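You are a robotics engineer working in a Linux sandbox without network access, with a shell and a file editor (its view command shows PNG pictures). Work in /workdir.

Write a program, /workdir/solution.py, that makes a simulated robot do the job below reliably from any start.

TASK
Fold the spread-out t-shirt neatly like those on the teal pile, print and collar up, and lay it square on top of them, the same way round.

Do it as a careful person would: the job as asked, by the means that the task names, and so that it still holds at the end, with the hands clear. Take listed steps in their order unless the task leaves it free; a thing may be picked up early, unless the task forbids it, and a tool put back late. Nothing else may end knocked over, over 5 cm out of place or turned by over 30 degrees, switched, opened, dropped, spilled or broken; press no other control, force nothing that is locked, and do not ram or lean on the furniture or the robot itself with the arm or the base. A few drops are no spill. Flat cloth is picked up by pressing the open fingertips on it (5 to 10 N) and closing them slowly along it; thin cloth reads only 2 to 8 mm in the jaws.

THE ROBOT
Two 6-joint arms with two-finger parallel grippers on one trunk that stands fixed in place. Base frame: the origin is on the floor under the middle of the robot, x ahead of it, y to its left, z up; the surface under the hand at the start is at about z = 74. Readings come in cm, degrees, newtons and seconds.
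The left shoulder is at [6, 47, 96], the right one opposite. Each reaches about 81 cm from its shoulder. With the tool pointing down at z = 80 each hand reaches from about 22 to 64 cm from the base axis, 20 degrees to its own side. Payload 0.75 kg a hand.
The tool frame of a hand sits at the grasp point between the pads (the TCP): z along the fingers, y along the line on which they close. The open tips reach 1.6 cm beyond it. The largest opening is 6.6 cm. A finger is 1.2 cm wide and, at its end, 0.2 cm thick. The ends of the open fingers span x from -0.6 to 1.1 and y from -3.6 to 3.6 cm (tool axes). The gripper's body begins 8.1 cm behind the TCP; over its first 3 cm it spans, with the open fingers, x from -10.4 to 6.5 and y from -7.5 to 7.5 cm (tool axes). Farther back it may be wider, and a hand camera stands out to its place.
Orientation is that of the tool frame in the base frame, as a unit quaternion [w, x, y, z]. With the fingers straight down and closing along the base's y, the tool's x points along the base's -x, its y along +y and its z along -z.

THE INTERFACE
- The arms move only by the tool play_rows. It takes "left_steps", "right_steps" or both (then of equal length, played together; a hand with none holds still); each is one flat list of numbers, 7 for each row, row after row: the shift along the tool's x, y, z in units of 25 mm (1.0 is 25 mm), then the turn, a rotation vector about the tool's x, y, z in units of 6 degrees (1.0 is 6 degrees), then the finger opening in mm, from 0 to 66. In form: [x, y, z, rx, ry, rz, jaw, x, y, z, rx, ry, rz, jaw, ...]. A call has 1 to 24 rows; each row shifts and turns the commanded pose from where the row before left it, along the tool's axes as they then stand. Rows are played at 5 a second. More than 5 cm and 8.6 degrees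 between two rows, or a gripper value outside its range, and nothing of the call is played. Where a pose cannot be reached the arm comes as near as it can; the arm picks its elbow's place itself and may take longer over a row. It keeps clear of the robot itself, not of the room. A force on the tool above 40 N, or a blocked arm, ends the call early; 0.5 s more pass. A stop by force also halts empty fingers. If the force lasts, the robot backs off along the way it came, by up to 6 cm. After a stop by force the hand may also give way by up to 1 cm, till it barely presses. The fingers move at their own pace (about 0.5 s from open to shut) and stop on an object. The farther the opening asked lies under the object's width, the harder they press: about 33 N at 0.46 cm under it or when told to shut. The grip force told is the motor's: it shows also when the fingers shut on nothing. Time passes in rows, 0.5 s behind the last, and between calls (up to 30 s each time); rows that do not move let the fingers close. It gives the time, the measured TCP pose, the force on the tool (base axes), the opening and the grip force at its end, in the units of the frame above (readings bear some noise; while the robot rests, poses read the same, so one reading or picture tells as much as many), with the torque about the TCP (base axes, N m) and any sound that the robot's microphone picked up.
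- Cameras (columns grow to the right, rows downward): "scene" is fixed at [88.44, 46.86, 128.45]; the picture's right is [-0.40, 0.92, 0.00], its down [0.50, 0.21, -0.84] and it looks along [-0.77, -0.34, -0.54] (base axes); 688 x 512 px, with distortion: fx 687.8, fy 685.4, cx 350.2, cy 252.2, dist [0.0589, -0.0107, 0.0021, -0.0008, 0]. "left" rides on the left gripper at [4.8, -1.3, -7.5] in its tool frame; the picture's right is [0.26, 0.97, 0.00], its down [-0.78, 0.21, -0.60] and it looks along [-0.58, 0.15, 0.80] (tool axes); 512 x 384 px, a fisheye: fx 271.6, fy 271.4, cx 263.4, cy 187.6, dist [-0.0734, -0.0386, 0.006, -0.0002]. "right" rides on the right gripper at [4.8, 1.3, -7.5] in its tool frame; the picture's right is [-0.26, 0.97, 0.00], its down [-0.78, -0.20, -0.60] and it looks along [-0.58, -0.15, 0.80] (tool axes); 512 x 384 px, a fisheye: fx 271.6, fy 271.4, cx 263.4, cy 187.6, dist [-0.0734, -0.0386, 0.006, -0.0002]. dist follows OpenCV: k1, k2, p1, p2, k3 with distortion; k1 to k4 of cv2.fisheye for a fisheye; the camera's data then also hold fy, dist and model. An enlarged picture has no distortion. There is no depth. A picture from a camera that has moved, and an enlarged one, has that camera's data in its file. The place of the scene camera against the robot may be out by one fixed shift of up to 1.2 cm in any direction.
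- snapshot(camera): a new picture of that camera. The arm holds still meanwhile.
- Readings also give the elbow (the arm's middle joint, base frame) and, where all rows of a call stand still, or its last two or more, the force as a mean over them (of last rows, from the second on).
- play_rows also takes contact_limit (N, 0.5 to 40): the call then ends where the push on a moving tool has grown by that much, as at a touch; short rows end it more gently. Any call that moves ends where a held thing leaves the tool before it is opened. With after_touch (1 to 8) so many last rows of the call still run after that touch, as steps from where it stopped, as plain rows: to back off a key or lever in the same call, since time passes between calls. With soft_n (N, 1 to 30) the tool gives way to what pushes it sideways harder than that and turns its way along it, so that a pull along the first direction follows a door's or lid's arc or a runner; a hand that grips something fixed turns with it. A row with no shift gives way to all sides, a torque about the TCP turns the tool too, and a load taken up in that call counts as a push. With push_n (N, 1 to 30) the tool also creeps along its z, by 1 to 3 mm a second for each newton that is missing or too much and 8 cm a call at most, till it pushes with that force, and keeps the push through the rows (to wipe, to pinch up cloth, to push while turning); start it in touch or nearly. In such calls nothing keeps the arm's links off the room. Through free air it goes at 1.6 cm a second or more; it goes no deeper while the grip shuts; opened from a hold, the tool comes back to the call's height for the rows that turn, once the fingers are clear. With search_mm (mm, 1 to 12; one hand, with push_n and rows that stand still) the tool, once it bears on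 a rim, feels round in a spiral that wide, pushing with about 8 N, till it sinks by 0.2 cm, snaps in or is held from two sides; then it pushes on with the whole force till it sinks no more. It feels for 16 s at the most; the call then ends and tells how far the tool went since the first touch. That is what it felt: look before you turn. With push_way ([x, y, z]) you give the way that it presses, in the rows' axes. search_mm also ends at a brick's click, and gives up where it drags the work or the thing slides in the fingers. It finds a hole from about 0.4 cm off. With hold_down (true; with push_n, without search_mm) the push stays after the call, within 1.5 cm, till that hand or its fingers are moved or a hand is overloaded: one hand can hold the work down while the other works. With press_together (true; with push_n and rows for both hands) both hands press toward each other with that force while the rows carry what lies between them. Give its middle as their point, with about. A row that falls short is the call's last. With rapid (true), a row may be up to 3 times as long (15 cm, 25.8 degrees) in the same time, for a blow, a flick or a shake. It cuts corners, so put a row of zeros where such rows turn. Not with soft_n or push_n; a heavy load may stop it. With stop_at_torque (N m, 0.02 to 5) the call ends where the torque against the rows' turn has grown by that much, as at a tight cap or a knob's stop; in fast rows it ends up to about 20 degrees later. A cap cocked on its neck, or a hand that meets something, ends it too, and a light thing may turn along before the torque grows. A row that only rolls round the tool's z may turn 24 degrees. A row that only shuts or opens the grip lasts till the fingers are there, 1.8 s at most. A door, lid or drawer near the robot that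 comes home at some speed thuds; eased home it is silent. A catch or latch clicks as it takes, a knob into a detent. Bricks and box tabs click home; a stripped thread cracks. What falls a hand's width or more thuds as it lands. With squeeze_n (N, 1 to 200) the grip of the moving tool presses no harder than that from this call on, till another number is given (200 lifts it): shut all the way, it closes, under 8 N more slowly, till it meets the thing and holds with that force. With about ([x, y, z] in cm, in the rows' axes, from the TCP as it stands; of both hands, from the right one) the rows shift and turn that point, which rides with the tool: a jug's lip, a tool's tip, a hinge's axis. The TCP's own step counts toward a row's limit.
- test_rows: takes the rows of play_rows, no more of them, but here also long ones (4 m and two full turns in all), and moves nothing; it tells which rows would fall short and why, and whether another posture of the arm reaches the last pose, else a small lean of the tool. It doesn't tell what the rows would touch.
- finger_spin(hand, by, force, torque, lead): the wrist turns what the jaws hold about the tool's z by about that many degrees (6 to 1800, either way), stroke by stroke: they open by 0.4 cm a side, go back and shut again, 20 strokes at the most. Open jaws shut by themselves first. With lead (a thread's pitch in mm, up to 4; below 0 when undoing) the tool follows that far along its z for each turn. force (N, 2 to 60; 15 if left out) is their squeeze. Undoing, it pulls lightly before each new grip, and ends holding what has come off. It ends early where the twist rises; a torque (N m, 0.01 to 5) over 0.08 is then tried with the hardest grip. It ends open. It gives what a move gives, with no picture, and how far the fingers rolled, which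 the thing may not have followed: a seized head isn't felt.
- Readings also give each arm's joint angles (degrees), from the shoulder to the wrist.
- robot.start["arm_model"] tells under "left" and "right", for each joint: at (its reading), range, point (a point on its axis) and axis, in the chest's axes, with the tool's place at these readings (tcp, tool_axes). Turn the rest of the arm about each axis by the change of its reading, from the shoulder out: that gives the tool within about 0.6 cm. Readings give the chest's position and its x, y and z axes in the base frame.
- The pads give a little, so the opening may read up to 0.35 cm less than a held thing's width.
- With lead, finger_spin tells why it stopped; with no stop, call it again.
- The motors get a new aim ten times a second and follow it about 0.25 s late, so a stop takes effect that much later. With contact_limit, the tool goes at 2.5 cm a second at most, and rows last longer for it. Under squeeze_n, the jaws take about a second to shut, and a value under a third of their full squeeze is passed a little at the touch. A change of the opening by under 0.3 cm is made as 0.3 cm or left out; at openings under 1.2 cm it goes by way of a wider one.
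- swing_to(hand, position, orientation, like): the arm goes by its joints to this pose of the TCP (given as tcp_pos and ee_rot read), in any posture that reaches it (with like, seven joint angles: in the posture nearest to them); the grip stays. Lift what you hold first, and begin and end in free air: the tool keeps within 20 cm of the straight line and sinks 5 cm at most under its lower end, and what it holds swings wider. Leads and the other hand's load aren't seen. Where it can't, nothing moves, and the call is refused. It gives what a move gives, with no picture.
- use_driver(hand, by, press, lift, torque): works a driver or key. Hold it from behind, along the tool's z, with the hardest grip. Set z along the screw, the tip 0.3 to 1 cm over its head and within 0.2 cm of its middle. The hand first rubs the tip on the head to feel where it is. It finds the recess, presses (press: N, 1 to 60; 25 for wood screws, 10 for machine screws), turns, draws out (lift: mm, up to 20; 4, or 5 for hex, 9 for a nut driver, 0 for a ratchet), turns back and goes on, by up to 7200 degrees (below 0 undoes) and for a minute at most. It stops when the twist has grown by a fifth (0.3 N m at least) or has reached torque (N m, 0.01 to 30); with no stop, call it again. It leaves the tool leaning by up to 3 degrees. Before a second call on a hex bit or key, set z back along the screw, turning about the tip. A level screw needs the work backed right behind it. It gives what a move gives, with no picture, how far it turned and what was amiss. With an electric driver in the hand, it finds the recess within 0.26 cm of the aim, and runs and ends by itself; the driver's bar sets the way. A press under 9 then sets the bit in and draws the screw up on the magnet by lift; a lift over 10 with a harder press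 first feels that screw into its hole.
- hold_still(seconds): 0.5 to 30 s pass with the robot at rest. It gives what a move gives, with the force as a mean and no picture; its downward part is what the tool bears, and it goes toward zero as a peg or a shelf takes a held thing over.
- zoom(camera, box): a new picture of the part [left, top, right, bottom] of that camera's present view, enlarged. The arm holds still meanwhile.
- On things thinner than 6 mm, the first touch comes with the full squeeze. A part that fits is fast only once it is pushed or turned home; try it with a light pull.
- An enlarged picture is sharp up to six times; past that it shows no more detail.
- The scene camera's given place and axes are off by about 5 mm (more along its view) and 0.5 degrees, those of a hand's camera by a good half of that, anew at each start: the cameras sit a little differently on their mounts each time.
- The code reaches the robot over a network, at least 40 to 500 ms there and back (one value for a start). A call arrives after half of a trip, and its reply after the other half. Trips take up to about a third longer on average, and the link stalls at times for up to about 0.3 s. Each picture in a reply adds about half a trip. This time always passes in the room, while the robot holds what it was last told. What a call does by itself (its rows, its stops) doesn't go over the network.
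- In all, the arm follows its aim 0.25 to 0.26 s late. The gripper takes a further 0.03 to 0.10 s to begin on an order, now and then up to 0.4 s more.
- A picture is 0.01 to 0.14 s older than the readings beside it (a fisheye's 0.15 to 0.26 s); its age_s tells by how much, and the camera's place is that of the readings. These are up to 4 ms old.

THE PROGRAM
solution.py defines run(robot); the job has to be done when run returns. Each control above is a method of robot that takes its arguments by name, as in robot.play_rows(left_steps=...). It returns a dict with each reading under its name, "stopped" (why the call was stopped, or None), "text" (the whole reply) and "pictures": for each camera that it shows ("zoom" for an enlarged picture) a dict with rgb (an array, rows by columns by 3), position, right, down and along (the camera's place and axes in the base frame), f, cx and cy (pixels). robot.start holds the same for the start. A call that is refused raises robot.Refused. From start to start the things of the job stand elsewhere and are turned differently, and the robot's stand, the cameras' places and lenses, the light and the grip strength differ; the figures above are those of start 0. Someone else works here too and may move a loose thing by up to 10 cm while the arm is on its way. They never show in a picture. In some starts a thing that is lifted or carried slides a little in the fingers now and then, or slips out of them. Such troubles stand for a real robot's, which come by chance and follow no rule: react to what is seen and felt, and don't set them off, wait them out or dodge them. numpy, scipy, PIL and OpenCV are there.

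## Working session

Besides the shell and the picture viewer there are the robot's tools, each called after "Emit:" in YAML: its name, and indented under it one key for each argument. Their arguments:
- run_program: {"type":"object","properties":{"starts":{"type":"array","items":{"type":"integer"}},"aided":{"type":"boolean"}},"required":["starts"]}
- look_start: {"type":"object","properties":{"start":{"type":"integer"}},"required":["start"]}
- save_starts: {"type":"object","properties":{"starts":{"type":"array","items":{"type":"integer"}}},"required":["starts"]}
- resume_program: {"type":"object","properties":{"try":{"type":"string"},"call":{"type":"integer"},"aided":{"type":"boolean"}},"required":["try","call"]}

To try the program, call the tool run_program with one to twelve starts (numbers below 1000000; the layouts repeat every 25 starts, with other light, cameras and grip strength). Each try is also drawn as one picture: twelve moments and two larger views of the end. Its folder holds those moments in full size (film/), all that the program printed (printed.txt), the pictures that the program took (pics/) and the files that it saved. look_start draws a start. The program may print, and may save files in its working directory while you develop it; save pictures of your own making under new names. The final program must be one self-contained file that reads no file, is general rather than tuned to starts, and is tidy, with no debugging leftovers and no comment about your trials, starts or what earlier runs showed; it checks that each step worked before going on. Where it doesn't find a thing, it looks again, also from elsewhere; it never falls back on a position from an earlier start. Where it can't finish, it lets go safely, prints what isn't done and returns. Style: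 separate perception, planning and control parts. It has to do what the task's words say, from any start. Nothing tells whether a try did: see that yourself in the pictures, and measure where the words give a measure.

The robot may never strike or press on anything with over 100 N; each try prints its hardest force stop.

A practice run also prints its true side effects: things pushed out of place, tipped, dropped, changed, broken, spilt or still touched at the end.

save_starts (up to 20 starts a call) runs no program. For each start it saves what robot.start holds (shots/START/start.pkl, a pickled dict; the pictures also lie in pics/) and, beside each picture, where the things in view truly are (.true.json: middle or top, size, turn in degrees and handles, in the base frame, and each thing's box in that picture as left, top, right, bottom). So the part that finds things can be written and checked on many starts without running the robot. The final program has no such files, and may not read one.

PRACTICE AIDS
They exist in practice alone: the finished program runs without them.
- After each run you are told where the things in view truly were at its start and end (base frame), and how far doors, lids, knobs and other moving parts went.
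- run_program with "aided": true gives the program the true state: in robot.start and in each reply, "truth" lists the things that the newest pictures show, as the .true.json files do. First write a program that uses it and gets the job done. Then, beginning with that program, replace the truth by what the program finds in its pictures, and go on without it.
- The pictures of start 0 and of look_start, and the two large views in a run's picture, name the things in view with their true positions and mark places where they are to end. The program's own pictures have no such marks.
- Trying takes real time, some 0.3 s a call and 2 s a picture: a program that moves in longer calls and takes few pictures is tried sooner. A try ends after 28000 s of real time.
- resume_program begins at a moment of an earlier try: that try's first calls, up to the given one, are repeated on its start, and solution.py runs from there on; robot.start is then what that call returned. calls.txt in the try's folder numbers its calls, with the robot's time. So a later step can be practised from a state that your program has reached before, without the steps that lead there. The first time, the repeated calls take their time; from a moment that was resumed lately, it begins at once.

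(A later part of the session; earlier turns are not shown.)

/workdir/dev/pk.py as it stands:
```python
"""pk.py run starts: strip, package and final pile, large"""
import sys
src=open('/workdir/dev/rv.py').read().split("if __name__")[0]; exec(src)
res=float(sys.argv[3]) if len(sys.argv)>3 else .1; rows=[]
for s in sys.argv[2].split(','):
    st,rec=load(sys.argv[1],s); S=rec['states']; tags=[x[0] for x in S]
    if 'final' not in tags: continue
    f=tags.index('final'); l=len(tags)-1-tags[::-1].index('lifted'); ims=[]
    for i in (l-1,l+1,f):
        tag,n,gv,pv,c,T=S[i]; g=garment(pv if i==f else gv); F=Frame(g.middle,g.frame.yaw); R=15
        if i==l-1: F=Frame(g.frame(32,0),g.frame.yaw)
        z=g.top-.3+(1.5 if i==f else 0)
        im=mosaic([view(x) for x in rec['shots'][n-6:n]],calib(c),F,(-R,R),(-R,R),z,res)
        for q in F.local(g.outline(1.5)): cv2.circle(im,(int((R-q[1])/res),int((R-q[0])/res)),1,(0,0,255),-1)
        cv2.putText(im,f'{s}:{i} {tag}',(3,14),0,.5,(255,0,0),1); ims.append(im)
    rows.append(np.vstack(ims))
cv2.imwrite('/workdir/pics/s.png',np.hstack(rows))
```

Emit:
run_program:
  starts: [0,1,2,3,4,5,6,7,8,9,10,11]
  aided: true

```text
start 0: the program ran to its end; ended at 208 s after 139 calls; force stops 0; side effects: none; picture: runs/019_start0/film.png
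truly, at the start (base frame, cm): spread teal t-shirt middle [47.7, 17.6, 74.2], its own corners (two of the hem, then the upper outer ends) [[27.3, -2.3, 74.2], [22.4, 30.6, 74.2], [55.3, 44.2, 74.3], [62.8, -5.7, 74.3]], the middle of its top edge [67.8, 20.6, 74.2], 100% lying open; folded teal t-shirt middle [38.1, -22.5, 77.1], turned -89.0 degrees; folded teal t-shirt middle [38.0, -23.3, 75.0], turned -91.0 degrees
truly, at the end (base frame, cm): spread teal t-shirt middle [36.8, -22.9, 79.2], its own corners (two of the hem, then the upper outer ends) [[43.1, -24.3, 79.3], [43.8, -27.2, 79.1], [44.3, -21.1, 78.8], [46.7, -18.2, 78.4]], the middle of its top edge [48.7, -23.5, 78.3], 32% lying open; folded teal t-shirt middle [38.1, -22.5, 77.1], turned -89.0 degrees; folded teal t-shirt middle [38.0, -23.3, 75.0], turned -91.0 degrees
The shirt is folded and lies on the pile.

start 1: the program ran to its end; ended at 201 s after 139 calls; force stops 0; side effects: none; picture: runs/019_start1/film.png
truly, at the start (base frame, cm): spread teal t-shirt middle [44.8, 14.3, 74.2], its own corners (two of the hem, then the upper outer ends) [[22.1, -2.9, 74.2], [21.2, 30.4, 74.2], [55.6, 39.8, 74.3], [57.0, -10.6, 74.3]], the middle of its top edge [65.1, 14.8, 74.2], 100% lying open; folded teal t-shirt middle [33.1, -27.5, 77.1], turned -89.0 degrees; folded teal t-shirt middle [33.0, -28.3, 75.0], turned -91.0 degrees
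truly, at the end (base frame, cm): spread teal t-shirt middle [32.6, -28.0, 79.5], its own corners (two of the hem, then the upper outer ends) [[39.6, -29.4, 79.2], [39.6, -32.9, 79.0], [41.6, -26.3, 79.0], [36.2, -28.0, 79.2]], the middle of its top edge [44.3, -25.8, 78.4], 30% lying open; folded teal t-shirt middle [33.1, -27.5, 77.1], turned -89.0 degrees; folded teal t-shirt middle [33.0, -28.3, 75.0], turned -91.0 degrees
The shirt is folded and lies on the pile.

start 2: the program ran to its end; ended at 180 s after 139 calls; force stops 0; side effects: none; picture: runs/019_start2/film.png
truly, at the start (base frame, cm): spread teal t-shirt middle [49.1, 15.5, 74.2], its own corners (two of the hem, then the upper outer ends) [[29.5, -5.2, 74.2], [23.2, 27.5, 74.2], [55.7, 42.4, 74.3], [65.1, -7.1, 74.3]], the middle of its top edge [69.0, 19.3, 74.2], 100% lying open; folded teal t-shirt middle [33.1, -27.5, 77.1], turned -89.0 degrees; folded teal t-shirt middle [33.0, -28.3, 75.0], turned -91.0 degrees
truly, at the end (base frame, cm): spread teal t-shirt middle [32.2, -27.7, 79.5], its own corners (two of the hem, then the upper outer ends) [[37.9, -26.0, 80.3], [39.9, -30.1, 79.2], [39.0, -24.5, 80.4], [35.3, -27.8, 79.1]], the middle of its top edge [43.3, -27.2, 78.9], 29% lying open; folded teal t-shirt middle [33.1, -27.5, 77.1], turned -89.0 degrees; folded teal t-shirt middle [33.0, -28.3, 75.0], turned -91.0 degrees
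The shirt is folded and lies on the pile.

start 3: the program ran to its end; ended at 199 s after 140 calls; force stops 0; side effects: none; picture: runs/019_start3/film.png
truly, at the start (base frame, cm): spread teal t-shirt middle [41.2, 14.2, 74.2], its own corners (two of the hem, then the upper outer ends) [[17.9, -2.3, 74.2], [18.2, 31.0, 74.2], [52.9, 39.3, 74.3], [52.5, -11.1, 74.3]], the middle of its top edge [61.5, 14.1, 74.2], 100% lying open; folded teal t-shirt middle [33.1, -27.5, 77.1], turned -89.0 degrees; folded teal t-shirt middle [33.0, -28.3, 75.0], turned -91.0 degrees
truly, at the end (base frame, cm): spread teal t-shirt middle [31.7, -27.4, 79.5], its own corners (two of the hem, then the upper outer ends) [[39.2, -26.6, 79.2], [39.8, -30.4, 78.9], [38.7, -24.2, 80.6], [32.5, -26.5, 79.8]], the middle of its top edge [43.5, -26.9, 79.0], 27% lying open; folded teal t-shirt middle [33.1, -27.5, 77.1], turned -89.0 degrees; folded teal t-shirt middle [33.0, -28.3, 75.0], turned -91.0 degrees
The shirt is folded and lies on the pile.

start 4: the program ran to its end; ended at 205 s after 157 calls; force stops 1, the hardest at 40 N; side effects: none; picture: runs/019_start4/film.png
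truly, at the start (base frame, cm): spread teal t-shirt middle [49.2, 20.3, 74.2], its own corners (two of the hem, then the upper outer ends) [[29.4, -0.2, 74.2], [23.5, 32.6, 74.2], [56.0, 47.2, 74.3], [65.0, -2.5, 74.3]], the middle of its top edge [69.2, 23.9, 74.2], 100% lying open; folded teal t-shirt middle [38.1, -22.5, 77.1], turned -89.0 degrees; folded teal t-shirt middle [38.0, -23.3, 75.0], turned -91.0 degrees
truly, at the end (base frame, cm): spread teal t-shirt middle [39.6, 15.3, 74.7], its own corners (two of the hem, then the upper outer ends) [[36.8, -5.6, 75.2], [34.0, -6.6, 75.6], [47.8, 24.9, 74.6], [38.6, 26.9, 76.0]], the middle of its top edge [41.9, 35.1, 74.2], 53% lying open; folded teal t-shirt middle [38.1, -22.5, 77.1], turned -89.0 degrees; folded teal t-shirt middle [38.0, -23.3, 75.0], turned -91.0 degrees
Stopped: the side of the shirt could not be folded. Not done: fold the right side, fold the shirt in half, lay it on the pile.

start 5: the program ran to its end; ended at 215 s after 139 calls; force stops 0; side effects: none; picture: runs/019_start5/film.png
truly, at the start (base frame, cm): spread teal t-shirt middle [44.2, 15.2, 74.2], its own corners (two of the hem, then the upper outer ends) [[20.1, 0.0, 74.2], [22.1, 33.2, 74.2], [57.2, 39.6, 74.3], [54.1, -10.7, 74.3]], the middle of its top edge [64.5, 13.9, 74.2], 100% lying open; folded teal t-shirt middle [33.1, -27.5, 77.1], turned -89.0 degrees; folded teal t-shirt middle [33.0, -28.3, 75.0], turned -91.0 degrees
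truly, at the end (base frame, cm): spread teal t-shirt middle [31.4, -28.4, 79.3], its own corners (two of the hem, then the upper outer ends) [[37.6, -28.3, 78.9], [37.0, -34.3, 78.7], [39.1, -25.7, 79.6], [39.7, -28.5, 78.2]], the middle of its top edge [43.8, -29.3, 78.5], 31% lying open; folded teal t-shirt middle [32.8, -27.2, 77.1], turned -89.0 degrees; folded teal t-shirt middle [32.8, -28.1, 75.0], turned -92.0 degrees
The shirt is folded and lies on the pile.

start 6: the program ran to its end; ended at 197 s after 139 calls; force stops 0; side effects: none; picture: runs/019_start6/film.png
truly, at the start (base frame, cm): spread teal t-shirt middle [49.4, 21.9, 74.2], its own corners (two of the hem, then the upper outer ends) [[24.5, 8.1, 74.2], [28.4, 41.2, 74.2], [63.8, 45.7, 74.3], [57.8, -4.5, 74.3]], the middle of its top edge [69.5, 19.6, 74.2], 100% lying open; folded teal t-shirt middle [38.1, -22.5, 77.1], turned -89.0 degrees; folded teal t-shirt middle [38.0, -23.3, 75.0], turned -91.0 degrees
truly, at the end (base frame, cm): spread teal t-shirt middle [36.0, -23.7, 79.4], its own corners (two of the hem, then the upper outer ends) [[42.3, -23.1, 79.0], [42.9, -28.6, 78.7], [42.4, -23.0, 80.6], [39.6, -24.6, 78.7]], the middle of its top edge [48.1, -22.7, 78.3], 30% lying open; folded teal t-shirt middle [38.1, -22.5, 77.1], turned -89.0 degrees; folded teal t-shirt middle [38.0, -23.3, 75.0], turned -91.0 degrees
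The shirt is folded and lies on the pile.

start 7: the program ran to its end; ended at 200 s after 157 calls; force stops 0; side effects: none; picture: runs/019_start7/film.png
truly, at the start (base frame, cm): spread teal t-shirt middle [42.5, 13.4, 74.2], its own corners (two of the hem, then the upper outer ends) [[19.0, -2.7, 74.2], [19.8, 30.6, 74.2], [54.6, 38.3, 74.3], [53.4, -12.1, 74.3]], the middle of its top edge [62.8, 12.9, 74.2], 100% lying open; folded teal t-shirt middle [33.1, -27.5, 77.1], turned -89.0 degrees; folded teal t-shirt middle [33.0, -28.3, 75.0], turned -91.0 degrees
truly, at the end (base frame, cm): spread teal t-shirt middle [38.7, 15.0, 74.7], its own corners (two of the hem, then the upper outer ends) [[35.8, -6.5, 75.4], [33.4, -7.1, 75.6], [47.3, 23.8, 75.2], [33.8, 26.2, 75.9]], the middle of its top edge [41.6, 34.8, 74.2], 49% lying open; folded teal t-shirt middle [33.1, -27.5, 77.1], turned -89.0 degrees; folded teal t-shirt middle [33.0, -28.3, 75.0], turned -91.0 degrees
Stopped: the side of the shirt could not be folded. Not done: fold the right side, fold the shirt in half, lay it on the pile.

start 8: the program ran to its end; ended at 242 s after 139 calls; force stops 0; side effects: none; picture: runs/019_start8/film.png
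truly, at the start (base frame, cm): spread teal t-shirt middle [45.2, 12.0, 74.2], its own corners (two of the hem, then the upper outer ends) [[21.8, -4.3, 74.2], [22.3, 29.0, 74.2], [57.0, 37.1, 74.3], [56.3, -13.4, 74.3]], the middle of its top edge [65.5, 11.7, 74.2], 100% lying open; folded teal t-shirt middle [33.1, -27.5, 77.1], turned -89.0 degrees; folded teal t-shirt middle [33.0, -28.3, 75.0], turned -91.0 degrees
truly, at the end (base frame, cm): spread teal t-shirt middle [31.7, -28.2, 79.4], its own corners (two of the hem, then the upper outer ends) [[37.9, -27.0, 79.0], [38.9, -33.5, 78.7], [39.7, -26.5, 80.2], [36.0, -28.7, 78.7]], the middle of its top edge [43.7, -28.7, 78.8], 30% lying open; folded teal t-shirt middle [33.1, -27.5, 77.1], turned -89.0 degrees; folded teal t-shirt middle [33.0, -28.3, 75.0], turned -91.0 degrees
The shirt is folded and lies on the pile.

start 9: the program ran to its end; ended at 221 s after 139 calls; force stops 0; side effects: none; picture: runs/019_start9/film.png
truly, at the start (base frame, cm): spread teal t-shirt middle [49.1, 20.3, 74.2], its own corners (two of the hem, then the upper outer ends) [[28.2, 0.9, 74.2], [24.1, 33.9, 74.2], [57.4, 46.7, 74.3], [63.6, -3.3, 74.3]], the middle of its top edge [69.2, 22.8, 74.2], 100% lying open; folded teal t-shirt middle [38.1, -22.5, 77.1], turned -89.0 degrees; folded teal t-shirt middle [38.0, -23.3, 75.0], turned -91.0 degrees
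truly, at the end (base frame, cm): spread teal t-shirt middle [36.3, -22.9, 79.2], its own corners (two of the hem, then the upper outer ends) [[43.0, -21.0, 79.0], [42.3, -28.1, 78.7], [44.1, -19.5, 79.4], [45.0, -23.0, 78.3]], the middle of its top edge [48.7, -22.5, 78.3], 32% lying open; folded teal t-shirt middle [38.1, -22.5, 77.1], turned -89.0 degrees; folded teal t-shirt middle [38.0, -23.3, 75.0], turned -91.0 degrees
The shirt is folded and lies on the pile.

start 10: the program ran to its end; ended at 257 s after 140 calls; force stops 0; side effects: none; picture: runs/019_start10/film.png
truly, at the start (base frame, cm): spread teal t-shirt middle [43.5, 16.8, 74.2], its own corners (two of the hem, then the upper outer ends) [[18.9, 2.4, 74.2], [22.0, 35.6, 74.2], [57.3, 40.9, 74.3], [52.6, -9.4, 74.3]], the middle of its top edge [63.7, 14.9, 74.2], 100% lying open; folded teal t-shirt middle [33.1, -27.5, 77.1], turned -89.0 degrees; folded teal t-shirt middle [33.0, -28.3, 75.0], turned -91.0 degrees
truly, at the end (base frame, cm): spread teal t-shirt middle [31.9, -28.0, 79.3], its own corners (two of the hem, then the upper outer ends) [[39.9, -26.7, 79.1], [39.9, -33.4, 78.8], [39.7, -27.4, 79.1], [35.2, -23.3, 79.1]], the middle of its top edge [43.6, -26.3, 78.3], 30% lying open; folded teal t-shirt middle [33.1, -27.5, 77.1], turned -89.0 degrees; folded teal t-shirt middle [33.0, -28.4, 75.0], turned -91.0 degrees
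The shirt is folded and lies on the pile.

start 11: the program ran to its end; ended at 199 s after 153 calls; force stops 0; side effects: none; picture: runs/019_start11/film.png
truly, at the start (base frame, cm): spread teal t-shirt middle [43.7, 13.2, 74.2], its own corners (two of the hem, then the upper outer ends) [[21.4, -4.6, 74.2], [19.7, 28.7, 74.2], [53.9, 39.0, 74.3], [56.4, -11.4, 74.3]], the middle of its top edge [64.0, 14.3, 74.2], 100% lying open; folded teal t-shirt middle [33.1, -27.5, 77.1], turned -89.0 degrees; folded teal t-shirt middle [33.0, -28.3, 75.0], turned -91.0 degrees
truly, at the end (base frame, cm): spread teal t-shirt middle [37.4, -9.8, 76.9], its own corners (two of the hem, then the upper outer ends) [[43.0, -12.1, 74.3], [32.9, -16.3, 74.6], [39.2, -11.2, 74.1], [44.1, -10.7, 74.6]], the middle of its top edge [38.7, -18.1, 76.0], 22% lying open; folded teal t-shirt middle [33.1, -27.5, 77.1], turned -89.0 degrees; folded teal t-shirt middle [33.0, -28.3, 75.0], turned -91.0 degrees
Stopped: an arm was stopped on its way. Not done: lay it on the pile.
```

```bash
cd /workdir; for s in 0 1 2 3 4 5 6 7 8 9 10 11; do echo "== $s $(grep VARIANT runs/019_start$s/log.txt)"; grep -E "STATE|PARCEL|ONPILE|>>" runs/019_start$s/log.txt | grep -v "STATE end" | awk '/STATE/{n++} n>=3' | sed -E 's/ shots=[0-9]+//; s/size=[0-9.]+ //; s/ +/ /g; s/-99\. -99\.//' | cut -c1-200 | awk '!s[$0]++' | head -24; done
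```

```text
== 0 VARIANT 0 (0.8, 2.0) 0.6 50
STATE observe pose=[36.6 -3.2 60.7] h=1.2 folds=[ 7.4 8. 99. 99.  ] sup=1.00/1.00 miss=-1.9..0.4 pile=[ 38.5 -23.3] 1.9
STATE observe pose=[31.1 -5.7 84.9] h=1.2 folds=[ 7.6 7.9 99. 99.  ] sup=1.00/1.00 miss=-1.5..0.4 pile=[ 38.5 -23.2] 1.8
STATE observe pose=[33.3 -6.4 82.8] h=1.2 folds=[ 9.1 9.2 7.1 6.8  ] sup=1.00/1.00 miss=-1.8..0.3 pile=[ 38.5 -23.2] 1.9
STATE observe pose=[ 70.1 -0. 180.8] h=1.2 folds=[ 8.1 7.8 8.1 8.2  ] sup=1.00/1.00 miss=-1.7..0.5 pile=[ 38.5 -23.2] 2.0
STATE observe pose=[19.2 4.5 -6.8] h=2.6 folds=[ 8.9 9.1 9.3 8.6 22.5 22. ] sup=1.00/1.00 miss=-7.3..0.9 pile=[ 38.5 -23.2] 2.0
 PARCEL at [41.2 1.7] yaw -5.7 L=23.0 W=18.0 out=0.9 print=58
STATE final pose=[19.2 4.5 -6.8] h=2.6 folds=[ 8.9 9.1 9.3 8.6 22.5 22. ] sup=0.00/0.65 miss=2.0..2.3 pile=[ 38.5 -23.2] 2.0
 PARCEL at [41.2 1.7] yaw -5.7 L=23.0 W=18.0 out=2.2 print=0
 ONPILE centre [-1.3 -0.4] corners [[-12.2, -8.3, 79.8], [-11.3, 8.1, 80.1], [8.1, -11.5, 77.4], [8.7, 10.5, 76.5]] neck [10.6 -1.2] top 81.6 open 0.32 pile [38.1, -22.5, 77.1] -89.0
== 1 VARIANT 1 (1.0, 3.2) 0.6 50
STATE observe pose=[36.8 -4. 61.2] h=1.2 folds=[ 6.5 8. 99. 99.  ] sup=1.00/1.00 miss=-2.0..0.5 pile=[ 32.8 -28.6] 1.7
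STATE observe pose=[31.3 -5.9 84.9] h=1.2 folds=[ 6.7 7.7 99. 99.  ] sup=1.00/1.00 miss=-1.5..0.4 pile=[ 32.8 -28.6] 1.6
STATE observe pose=[33.7 -6.7 81.9] h=1.2 folds=[ 8.3 9.6 7.7 5.2  ] sup=1.00/1.00 miss=-1.9..1.6 pile=[ 32.8 -28.6] 1.7
STATE observe pose=[ 70.7 -1.5 179.5] h=1.2 folds=[ 7.3 7.6 9. 7.  ] sup=1.00/1.00 miss=-0.9..1.6 pile=[ 32.8 -28.6] 1.8
STATE observe pose=[17.1 -2.6 1.9] h=2.6 folds=[ 8.7 8.3 7.9 8.9 22.7 22.4] sup=1.00/1.00 miss=-8.3..1.0 pile=[ 32.8 -28.6] 1.8
 PARCEL at [39.6 -1.5] yaw 0.0 L=22.5 W=16.9 out=0.9 print=65
STATE final pose=[17.1 -2.6 1.9] h=2.6 folds=[ 8.7 8.3 7.9 8.9 22.7 22.4] sup=0.00/0.65 miss=0.0..0.0 pile=[ 32.8 -28.6] 1.8
 PARCEL at [39.6 -1.5] yaw 0.0 L=22.5 W=16.9 out=inf print=0
 ONPILE centre [-0.5 -0.5] corners [[-10.8, 6.8, 79.4], [-9.7, -8.4, 80.6], [8.7, 11.4, 77.7], [11.9, -6.0, 79.7]] neck [11.2 1.5] top 82.5 open 0.3 pile [33.1, -27.5, 77.1] -89.0
== 2 VARIANT 2 (0.8, 2.0) 1.3 50
STATE observe pose=[38.2 -3.3 62.7] h=1.2 folds=[ 8.6 7.3 99. 99.  ] sup=1.00/1.00 miss=-1.5..0.6 pile=[ 33.8 -28.8] 2.3
STATE observe pose=[31.3 -6. 84.9] h=1.2 folds=[ 8.9 7.2 99. 99.  ] sup=1.00/1.00 miss=-1.3..0.5 pile=[ 33.7 -28.8] 2.2
STATE observe pose=[31.6 -7. 80.8] h=1.2 folds=[ 8.8 7.6 7.9 8.1  ] sup=1.00/1.00 miss=-1.4..0.4 pile=[ 33.7 -28.8] 2.2
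STATE observe pose=[ 70.5 0.4 180.4] h=1.2 folds=[ 8.2 7.1 9.1 8.6  ] sup=1.00/1.00 miss=-1.4..0.6 pile=[ 33.8 -28.8] 2.3
STATE observe pose=[16.6 -2.7 5. ] h=2.6 folds=[ 8.6 8. 8.2 8.5 24.4 24. ] sup=1.00/1.00 miss=-8.3..1.4 pile=[ 33.8 -28.8] 2.3
 PARCEL at [40.7 -0.4] yaw 3.7 L=20.9 W=16.7 out=1.4 print=66
STATE final pose=[16.6 -2.7 5. ] h=2.6 folds=[ 8.6 8. 8.2 8.5 24.4 24. ] sup=0.00/0.82 miss=0.0..0.0 pile=[ 33.8 -28.8] 2.3
 PARCEL at [40.7 -0.4] yaw 3.7 L=20.9 W=16.7 out=inf print=0
 ONPILE centre [-0.9 -0.2] corners [[-11.0, -8.8, 79.5], [-10.8, 7.7, 80.0], [9.0, 10.5, 77.8], [10.3, -9.3, 79.7]] neck [10.2 0.1] top 81.9 open 0.29 pile [33.1, -27.5, 77.1] -89.0
== 3 VARIANT 3 (1.0, 3.2) 1.3 50
STATE observe pose=[37.1 -4. 61.5] h=1.2 folds=[ 7.1 8.3 99. 99.  ] sup=1.00/1.00 miss=-1.6..0.6 pile=[ 33.5 -28.5] 1.8
STATE observe pose=[31.4 -5.7 85.3] h=1.2 folds=[ 7.6 7.9 99. 99.  ] sup=1.00/1.00 miss=-1.4..0.4 pile=[ 33.5 -28.5] 1.9
STATE observe pose=[33.6 -6.7 81.7] h=1.2 folds=[ 9. 10.2 6.8 5.5  ] sup=1.00/1.00 miss=-1.8..0.6 pile=[ 33.5 -28.5] 1.7
STATE observe pose=[ 70.4 -2. 178.5] h=1.2 folds=[ 7.7 7.9 8.5 7.6  ] sup=1.00/1.00 miss=-1.1..0.6 pile=[ 33.5 -28.5] 1.8
STATE observe pose=[17.9 -1.7 -1.3] h=2.6 folds=[ 8.3 7.4 8.4 8.2 22.8 22.1] sup=1.00/1.00 miss=-7.7..0.9 pile=[ 33.5 -28.5] 1.8
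 PARCEL at [40.3 -2.2] yaw -2.3 L=22.4 W=16.1 out=0.7 print=62
STATE final pose=[17.9 -1.7 -1.3] h=2.6 folds=[ 8.3 7.4 8.4 8.2 22.8 22.1] sup=0.00/0.96 miss=0.0..0.0 pile=[ 33.5 -28.5] 1.8
 PARCEL at [40.3 -2.2] yaw -2.3 L=22.4 W=16.1 out=inf print=0
 ONPILE centre [-1.4 0.1] corners [[-11.1, -7.9, 80.8], [-10.6, 8.5, 80.8], [9.3, -9.7, 79.7], [9.6, 9.4, 78.9]] neck [10.4 0.4] top 81.8 open 0.27 pile [33.1, -27.5, 77.1] -89.0
== 4 VARIANT 4 (0.8, 2.0) 0.6 35
STATE observe pose=[36.5 -2.9 59.8] h=1.2 folds=[ 7.6 8. 99. 99.  ] sup=1.00/1.00 miss=-1.8..0.6 pile=[ 38.3 -23.2] 2.2
STATE observe pose=[31.6 -5.9 84.6] h=1.2 folds=[ 7.7 7.9 99. 99.  ] sup=1.00/1.00 miss=-1.9..0.6 pile=[ 38.3 -23.2] 2.2
 >> stopped in row 7 (left hand): the force on the tool passed its limit at 40 N (the readings are from after the stop); the commanded pose is now the measured one
STATE observe pose=[32.4 -6.4 83.8] h=1.2 folds=[ 7.7 6.4 99. 99.  ] sup=1.00/1.00 miss=-1.6..1.4 pile=[ 38.3 -23.3] 2.3
STATE observe pose=[30.6 -6.5 83.6] h=1.2 folds=[ 5.5 4.2 11.4 15.1  ] sup=0.97/1.00 miss=-2.8..1.0 pile=[ 38.3 -23.3] 2.2
STATE observe pose=[31.1 -6.8 82.2] h=1.2 folds=[ 5.8 4.5 11.1 14.9  ] sup=0.97/1.00 miss=-2.5..0.8 pile=[ 38.3 -23.3] 2.2
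STATE observe pose=[32.3 -7.1 82.1] h=1.2 folds=[ 6.1 5.4 10.7 14.1  ] sup=0.98/1.00 miss=-2.3..0.7 pile=[ 38.3 -23.3] 2.0
STATE observe pose=[32.9 -7.1 80.6] h=1.2 folds=[ 5.9 6.1 10.5 13.6  ] sup=1.00/1.00 miss=-2.3..0.8 pile=[ 38.3 -23.3] 2.2
== 5 VARIANT 5 (1.0, 3.2) 0.6 35
STATE observe pose=[37.1 -3.4 61.4] h=1.2 folds=[ 7.8 7.1 99. 99.  ] sup=1.00/1.00 miss=-1.3..0.5 pile=[ 33.5 -28.4] 1.6
STATE observe pose=[31.3 -6.1 84.9] h=1.2 folds=[ 8.1 7.2 99. 99.  ] sup=1.00/1.00 miss=-1.2..0.6 pile=[ 33.5 -28.4] 1.7
STATE observe pose=[34.6 -6.6 83.6] h=1.2 folds=[ 10.3 8.9 6. 6.  ] sup=1.00/1.00 miss=-1.6..0.7 pile=[ 33.5 -28.4] 1.7
STATE observe pose=[ 70.5 -1.4 178.6] h=1.2 folds=[ 8.6 7.2 7.8 7.8  ] sup=1.00/1.00 miss=-1.0..1.3 pile=[ 33.6 -28.5] 1.7
STATE observe pose=[20. 1.7 -4.2] h=2.4 folds=[ 8.6 7.8 9.3 8. 21. 21.9] sup=1.00/1.00 miss=-1.4..0.9 pile=[ 33.5 -28.4] 1.8
 PARCEL at [41.4 -0.2] yaw -3.5 L=23.5 W=16.8 out=0.9 print=62
STATE final pose=[20. 1.7 -4.2] h=2.4 folds=[ 8.6 7.8 9.3 8. 21. 21.9] sup=0.00/0.62 miss=0.0..0.0 pile=[ 33.5 -28.4] 1.8
 PARCEL at [41.4 -0.2] yaw -3.5 L=23.5 W=16.8 out=inf print=0
 ONPILE centre [-1.4 -1.2] corners [[-12.2, -8.4, 78.9], [-10.3, 8.0, 80.7], [9.7, -10.7, 79.4], [10.1, 10.4, 78.2]] neck [11. -2.3] top 81.7 open 0.31 pile [32.8, -27.2, 77.1] -89.0
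== 6 VARIANT 6 (0.8, 2.0) 1.3 35
STATE observe pose=[35.3 -0.7 56.1] h=1.2 folds=[ 8.6 9.7 99. 99.  ] sup=1.00/1.00 miss=-1.7..0.6 pile=[ 38.6 -23.3] 2.3
STATE observe pose=[31.7 -5.6 85.8] h=1.2 folds=[ 9.5 9.1 99. 99.  ] sup=1.00/1.00 miss=-1.4..0.4 pile=[ 38.6 -23.3] 2.4
STATE observe pose=[34. -6.2 83.4] h=1.2 folds=[ 10.9 10.7 6.7 5.6  ] sup=1.00/1.00 miss=-1.7..0.6 pile=[ 38.6 -23.3] 2.3
STATE observe pose=[ 70.2 0.1 180.2] h=1.2 folds=[ 10.5 9. 6.8 7.2  ] sup=1.00/1.00 miss=-1.7..0.7 pile=[ 38.6 -23.3] 2.2
STATE observe pose=[19.5 0.4 -5.1] h=2.1 folds=[ 9.7 8.6 9.7 7.6 21.3 21.6] sup=0.98/0.99 miss=-1.2..1.7 pile=[ 38.6 -23.2] 2.4
 PARCEL at [40.9 -1.5] yaw -4.0 L=23.5 W=17.8 out=1.6 print=61
STATE final pose=[19.5 0.4 -5.1] h=2.1 folds=[ 9.7 8.6 9.7 7.6 21.3 21.6] sup=0.18/0.66 miss=-0.1..0.4 pile=[ 38.6 -23.2] 2.4
 PARCEL at [40.9 -1.5] yaw -4.0 L=23.5 W=17.8 out=0.0 print=0
 ONPILE centre [-2.1 -1.2] corners [[-12.0, -9.5, 79.4], [-11.8, 7.8, 80.2], [8.7, -11.3, 78.4], [9.7, 7.7, 80.7]] neck [10. -0.4] top 81.7 open 0.3 pile [38.1, -22.5, 77.1] -89.0
== 7 VARIANT 7 (1.0, 3.2) 1.3 35
STATE observe pose=[37. -3.2 61.1] h=1.2 folds=[ 8.1 7.4 99. 99.  ] sup=1.00/1.00 miss=-1.4..0.8 pile=[ 33.8 -28.8] 3.2
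STATE observe pose=[31.5 -6. 84.5] h=1.2 folds=[ 8.5 7.4 99. 99.  ] sup=1.00/1.00 miss=-1.3..0.7 pile=[ 33.7 -28.7] 3.2
STATE observe pose=[31.1 -6.1 85. ] h=1.2 folds=[ 6.3 3.9 9.2 11.9  ] sup=0.97/1.00 miss=-2.9..1.1 pile=[ 33.7 -28.8] 2.9
STATE observe pose=[30.8 -6.5 86.4] h=1.2 folds=[ 5.7 1.9 9.5 14.2  ] sup=0.97/1.00 miss=-2.8..0.6 pile=[ 33.7 -28.8] 3.1
STATE observe pose=[31.8 -6.9 86. ] h=1.2 folds=[ 5.7 2.8 9.6 13.5  ] sup=0.97/1.00 miss=-2.7..0.7 pile=[ 33.7 -28.8] 3.1
STATE observe pose=[32.1 -7.1 85.4] h=1.2 folds=[ 5.7 2.9 10.1 13.4  ] sup=0.97/1.00 miss=-2.8..0.5 pile=[ 33.7 -28.8] 3.1
STATE observe pose=[32.9 -7.3 85.2] h=1.2 folds=[ 5.8 2.8 10.6 13.4  ] sup=0.97/1.00 miss=-2.7..0.5 pile=[ 33.7 -28.8] 3.1
== 8 VARIANT 8 (0.8, 2.0) 0.6 50
STATE observe pose=[37.4 -3.5 61.6] h=1.2 folds=[ 8.2 7.4 99. 99.  ] sup=1.00/1.00 miss=-1.7..0.5 pile=[ 33.2 -28.2] 2.5
STATE observe pose=[31.4 -5.8 85. ] h=1.2 folds=[ 8.2 7.6 99. 99.  ] sup=1.00/1.00 miss=-1.4..0.5 pile=[ 33.2 -28.2] 2.6
STATE observe pose=[31.3 -6.5 83. ] h=1.2 folds=[ 7.3 6.9 8.9 8.4  ] sup=1.00/1.00 miss=-2.0..0.6 pile=[ 33.2 -28.2] 2.5
STATE observe pose=[ 70.2 1.6 179.7] h=1.2 folds=[ 8.4 7.8 8.1 7.1  ] sup=1.00/1.00 miss=-1.1..1.1 pile=[ 33.3 -28.2] 2.4
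STATE observe pose=[17.9 1.3 -1.4] h=2.7 folds=[ 8.4 8.1 8.5 7.6 22.3 22. ] sup=1.00/1.00 miss=-7.9..0.9 pile=[ 33.2 -28.2] 2.6
 PARCEL at [40. 0.7] yaw -0.6 L=23.0 W=16.3 out=0.8 print=60
STATE final pose=[17.9 1.3 -1.4] h=2.7 folds=[ 8.4 8.1 8.5 7.6 22.3 22. ] sup=0.00/0.76 miss=0.0..0.0 pile=[ 33.2 -28.2] 2.6
 PARCEL at [40. 0.7] yaw -0.6 L=23.0 W=16.3 out=inf print=0
 ONPILE centre [-1.4 -0.7] corners [[-11.7, -7.8, 80.3], [-11.0, 8.4, 80.3], [8.7, -11.5, 78.2], [9.5, 9.4, 78.2]] neck [10.6 -1.4] top 81.9 open 0.3 pile [33.1, -27.5, 77.1] -89.0
== 9 VARIANT 9 (1.0, 3.2) 0.6 50
STATE observe pose=[37. -2.7 60.1] h=1.2 folds=[ 7.4 7.5 99. 99.  ] sup=1.00/1.00 miss=-1.8..0.5 pile=[ 38. -23.4] 2.2
STATE observe pose=[31.2 -5.7 84.1] h=1.2 folds=[ 7.7 7.5 99. 99.  ] sup=1.00/1.00 miss=-1.6..0.4 pile=[ 38. -23.4] 2.2
STATE observe pose=[33. -6.4 80.7] h=1.2 folds=[ 9. 8.7 7.6 5.6  ] sup=1.00/1.00 miss=-1.9..2.8 pile=[ 38. -23.4] 2.2
STATE observe pose=[ 70.3 0.9 180.2] h=1.2 folds=[ 9.2 7.5 7.6 6.6  ] sup=1.00/1.00 miss=-2.0..1.9 pile=[ 38. -23.4] 2.2
STATE observe pose=[18.7 -0. -0.1] h=2.4 folds=[ 8.4 7.5 8.8 7. 21.1 20.9] sup=1.00/1.00 miss=-6.8..1.9 pile=[ 38. -23.4] 2.2
 PARCEL at [39.7 -0.3] yaw 0.9 L=24.0 W=15.8 out=1.9 print=59
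STATE final pose=[18.7 -0. -0.1] h=2.4 folds=[ 8.4 7.5 8.8 7. 21.1 20.9] sup=0.00/0.63 miss=1.2..1.5 pile=[ 38. -23.4] 2.2
 PARCEL at [39.7 -0.3] yaw 0.9 L=24.0 W=15.8 out=1.5 print=0
 ONPILE centre [-1.8 -0.4] corners [[-12.2, -8.6, 80.9], [-12.2, 7.5, 80.2], [8.1, 11.6, 76.6], [9.8, -10.2, 78.3]] neck [10.6 -0.2] top 81.6 open 0.32 pile [38.1, -22.5, 77.1] -89.0
== 10 VARIANT 10 (0.8, 2.0) 1.3 50
STATE observe pose=[36.9 -4. 61.1] h=1.2 folds=[ 8.3 9.8 99. 99.  ] sup=1.00/1.00 miss=-1.7..0.6 pile=[ 33.3 -28.1] 2.4
STATE observe pose=[31.6 -5.7 85.1] h=1.2 folds=[ 8.5 10. 99. 99.  ] sup=1.00/1.00 miss=-1.6..0.4 pile=[ 33.3 -28.1] 2.5
STATE observe pose=[33.7 -6.5 82.2] h=1.2 folds=[ 10. 11.9 7. 5.7  ] sup=1.00/1.00 miss=-2.0..0.3 pile=[ 33.3 -28.1] 2.3
STATE observe pose=[ 70.6 -0.9 178.9] h=1.2 folds=[ 9.2 10. 8. 7.2  ] sup=1.00/1.00 miss=-1.7..0.5 pile=[ 33.3 -28.2] 2.3
STATE observe pose=[ 20.1 4.5 -10.1] h=2.3 folds=[ 8.3 8.5 9.7 9.6 22. 22.1] sup=1.00/1.00 miss=-1.1..1.9 pile=[ 33.3 -28.2] 2.4
 PARCEL at [41.7 -0. ] yaw -9.6 L=22.7 W=18.1 out=1.9 print=65
STATE final pose=[ 20.1 4.5 -10.1] h=2.3 folds=[ 8.3 8.5 9.7 9.6 22. 22.1] sup=0.00/0.74 miss=0.0..0.0 pile=[ 33.3 -28.2] 2.4
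 PARCEL at [41.7 -0. ] yaw -9.6 L=22.7 W=18.1 out=inf print=0
 ONPILE centre [-1.2 -0.5] corners [[-11.0, 8.4, 79.3], [-9.9, -9.3, 78.5], [9.0, -11.2, 77.9], [9.5, 9.9, 78.5]] neck [10.5 1. ] top 81.7 open 0.3 pile [33.1, -27.5, 77.1] -89.0
== 11 VARIANT 11 (1.0, 3.2) 1.3 50
STATE observe pose=[37.5 -3.4 61.3] h=1.2 folds=[ 8.1 7.6 99. 99.  ] sup=1.00/0.99 miss=-1.8..0.6 pile=[ 32.6 -27.6] -177.9
STATE observe pose=[31.4 -5.7 85. ] h=1.2 folds=[ 8.4 7.4 99. 99.  ] sup=1.00/1.00 miss=-1.4..0.5 pile=[ 32.6 -27.6] -177.8
STATE observe pose=[32.6 -6.7 82.6] h=1.2 folds=[ 8.6 8.1 7.4 7.1  ] sup=1.00/1.00 miss=-1.7..1.4 pile=[ 32.6 -27.6] -177.9
STATE observe pose=[ 70.2 0. 178.7] h=1.2 folds=[ 8.7 7.5 7.6 7.5  ] sup=1.00/0.97 miss=-1.9..1.5 pile=[ 32.6 -27.6] -178.0
STATE observe pose=[13.8 -1.7 -0.1] h=2.7 folds=[ 9. 7.4 7.7 7.9 25.4 24.2] sup=1.00/0.99 miss=-6.9..0.9 pile=[ 32.6 -27.6] -177.9
 PARCEL at [38.6 -1. ] yaw -2.7 L=20.0 W=15.9 out=0.8 print=63
 >> right hand out of reach, approached as far as the arm can: row 21 (row 21: joint 6 at its end (1 is at the shoulder); short by 1.6 cm and 6.0 degrees)
 >> right hand out of reach, approached as far as the arm can: row 1 (row 1: joint 6 at its end (1 is at the shoulder); short by 3.1 cm and 8.0 degrees)
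 >> right hand out of reach, approached as far as the arm can: row 1 (row 1: joint 6 at its end (1 is at the shoulder); short by 4.1 cm and 8.0 degrees)
 >> right hand out of reach, approached as far as the arm can: row 1 (row 1: joint 6 at its end (1 is at the shoulder); short by 4.7 cm and 8.0 degrees)
 >> right hand out of reach, approached as far as the arm can: row 1 (row 1: joint 6 at its end (1 is at the shoulder); short by 4.8 cm and 8.0 degrees)
 >> right hand out of reach, approached as far as the arm can: row 1 (row 1: joint 6 at its end (1 is at the shoulder); short by 5.0 cm and 8.0 degrees)
 >> left hand out of reach, approached as far as the arm can: row 1 (row 1: the arm would meet the other arm; short by 2.7 cm and 4.0 degrees)
 >> stopped in row 1 (left hand): the arm was blocked (hand on the other arm); the commanded pose is now the measured one
 >> right hand out of reach, approached as far as the arm can: row 1 (row 1: joint 6 at its end (1 is at the shoulder); short by 1.4 cm and 7.0 degrees)
 >> right hand out of reach, approached as far as the arm can: row 1 (row 1: joint 6 at its end (1 is at the shoulder); short by 2.8 cm and 8.0 degrees)
 >> right hand out of reach, approached as far as the arm can: row 1 (row 1: joint 6 at its end (1 is at the shoulder); short by 4.2 cm and 8.0 degrees)
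 >> right hand out of reach, approached as far as the arm can: row 1 (row 1: joint 6 at its end (1 is at the shoulder); short by 4.0 cm and 8.0 degrees)
 >> right hand out of reach, approached as far as the arm can: row 1 (row 1: joint 6 at its end (1 is at the shoulder); short by 3.4 cm and 8.0 degrees)
 >> right hand out of reach, approached as far as the arm can: row 2 (row 2: joint 6 at its end (1 is at the shoulder); short by 0.2 cm and 8.0 degrees)
 >> right hand out of reach, approached as far as the arm can: row 1 (row 1: joint 6 at its end (1 is at the shoulder); short by 0.6 cm and 8.0 degrees)
 >> right hand out of reach, approached as far as the arm can: row 1 (row 1: joint 6 at its end (1 is at the shoulder); short by 0.8 cm and 8.0 degrees)
 >> right hand out of reach, approached as far as the arm can: row 1 (row 1: joint 6 at its end (1 is at the shoulder); short by 1.1 cm and 8.0 degrees)
 >> right hand out of reach, approached as far as the arm can: row 1 (row 1: joint 6 at its end (1 is at the shoulder); short by 1.3 cm and 8.0 degrees)
```

```bash
cd /workdir; python3 dev/pk.py 019 0,1,2,3,5 0.09; cp pics/s.png pics/a.png; python3 dev/pk.py 019 6,8,9,10 0.09
```

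```text
(no output)
```

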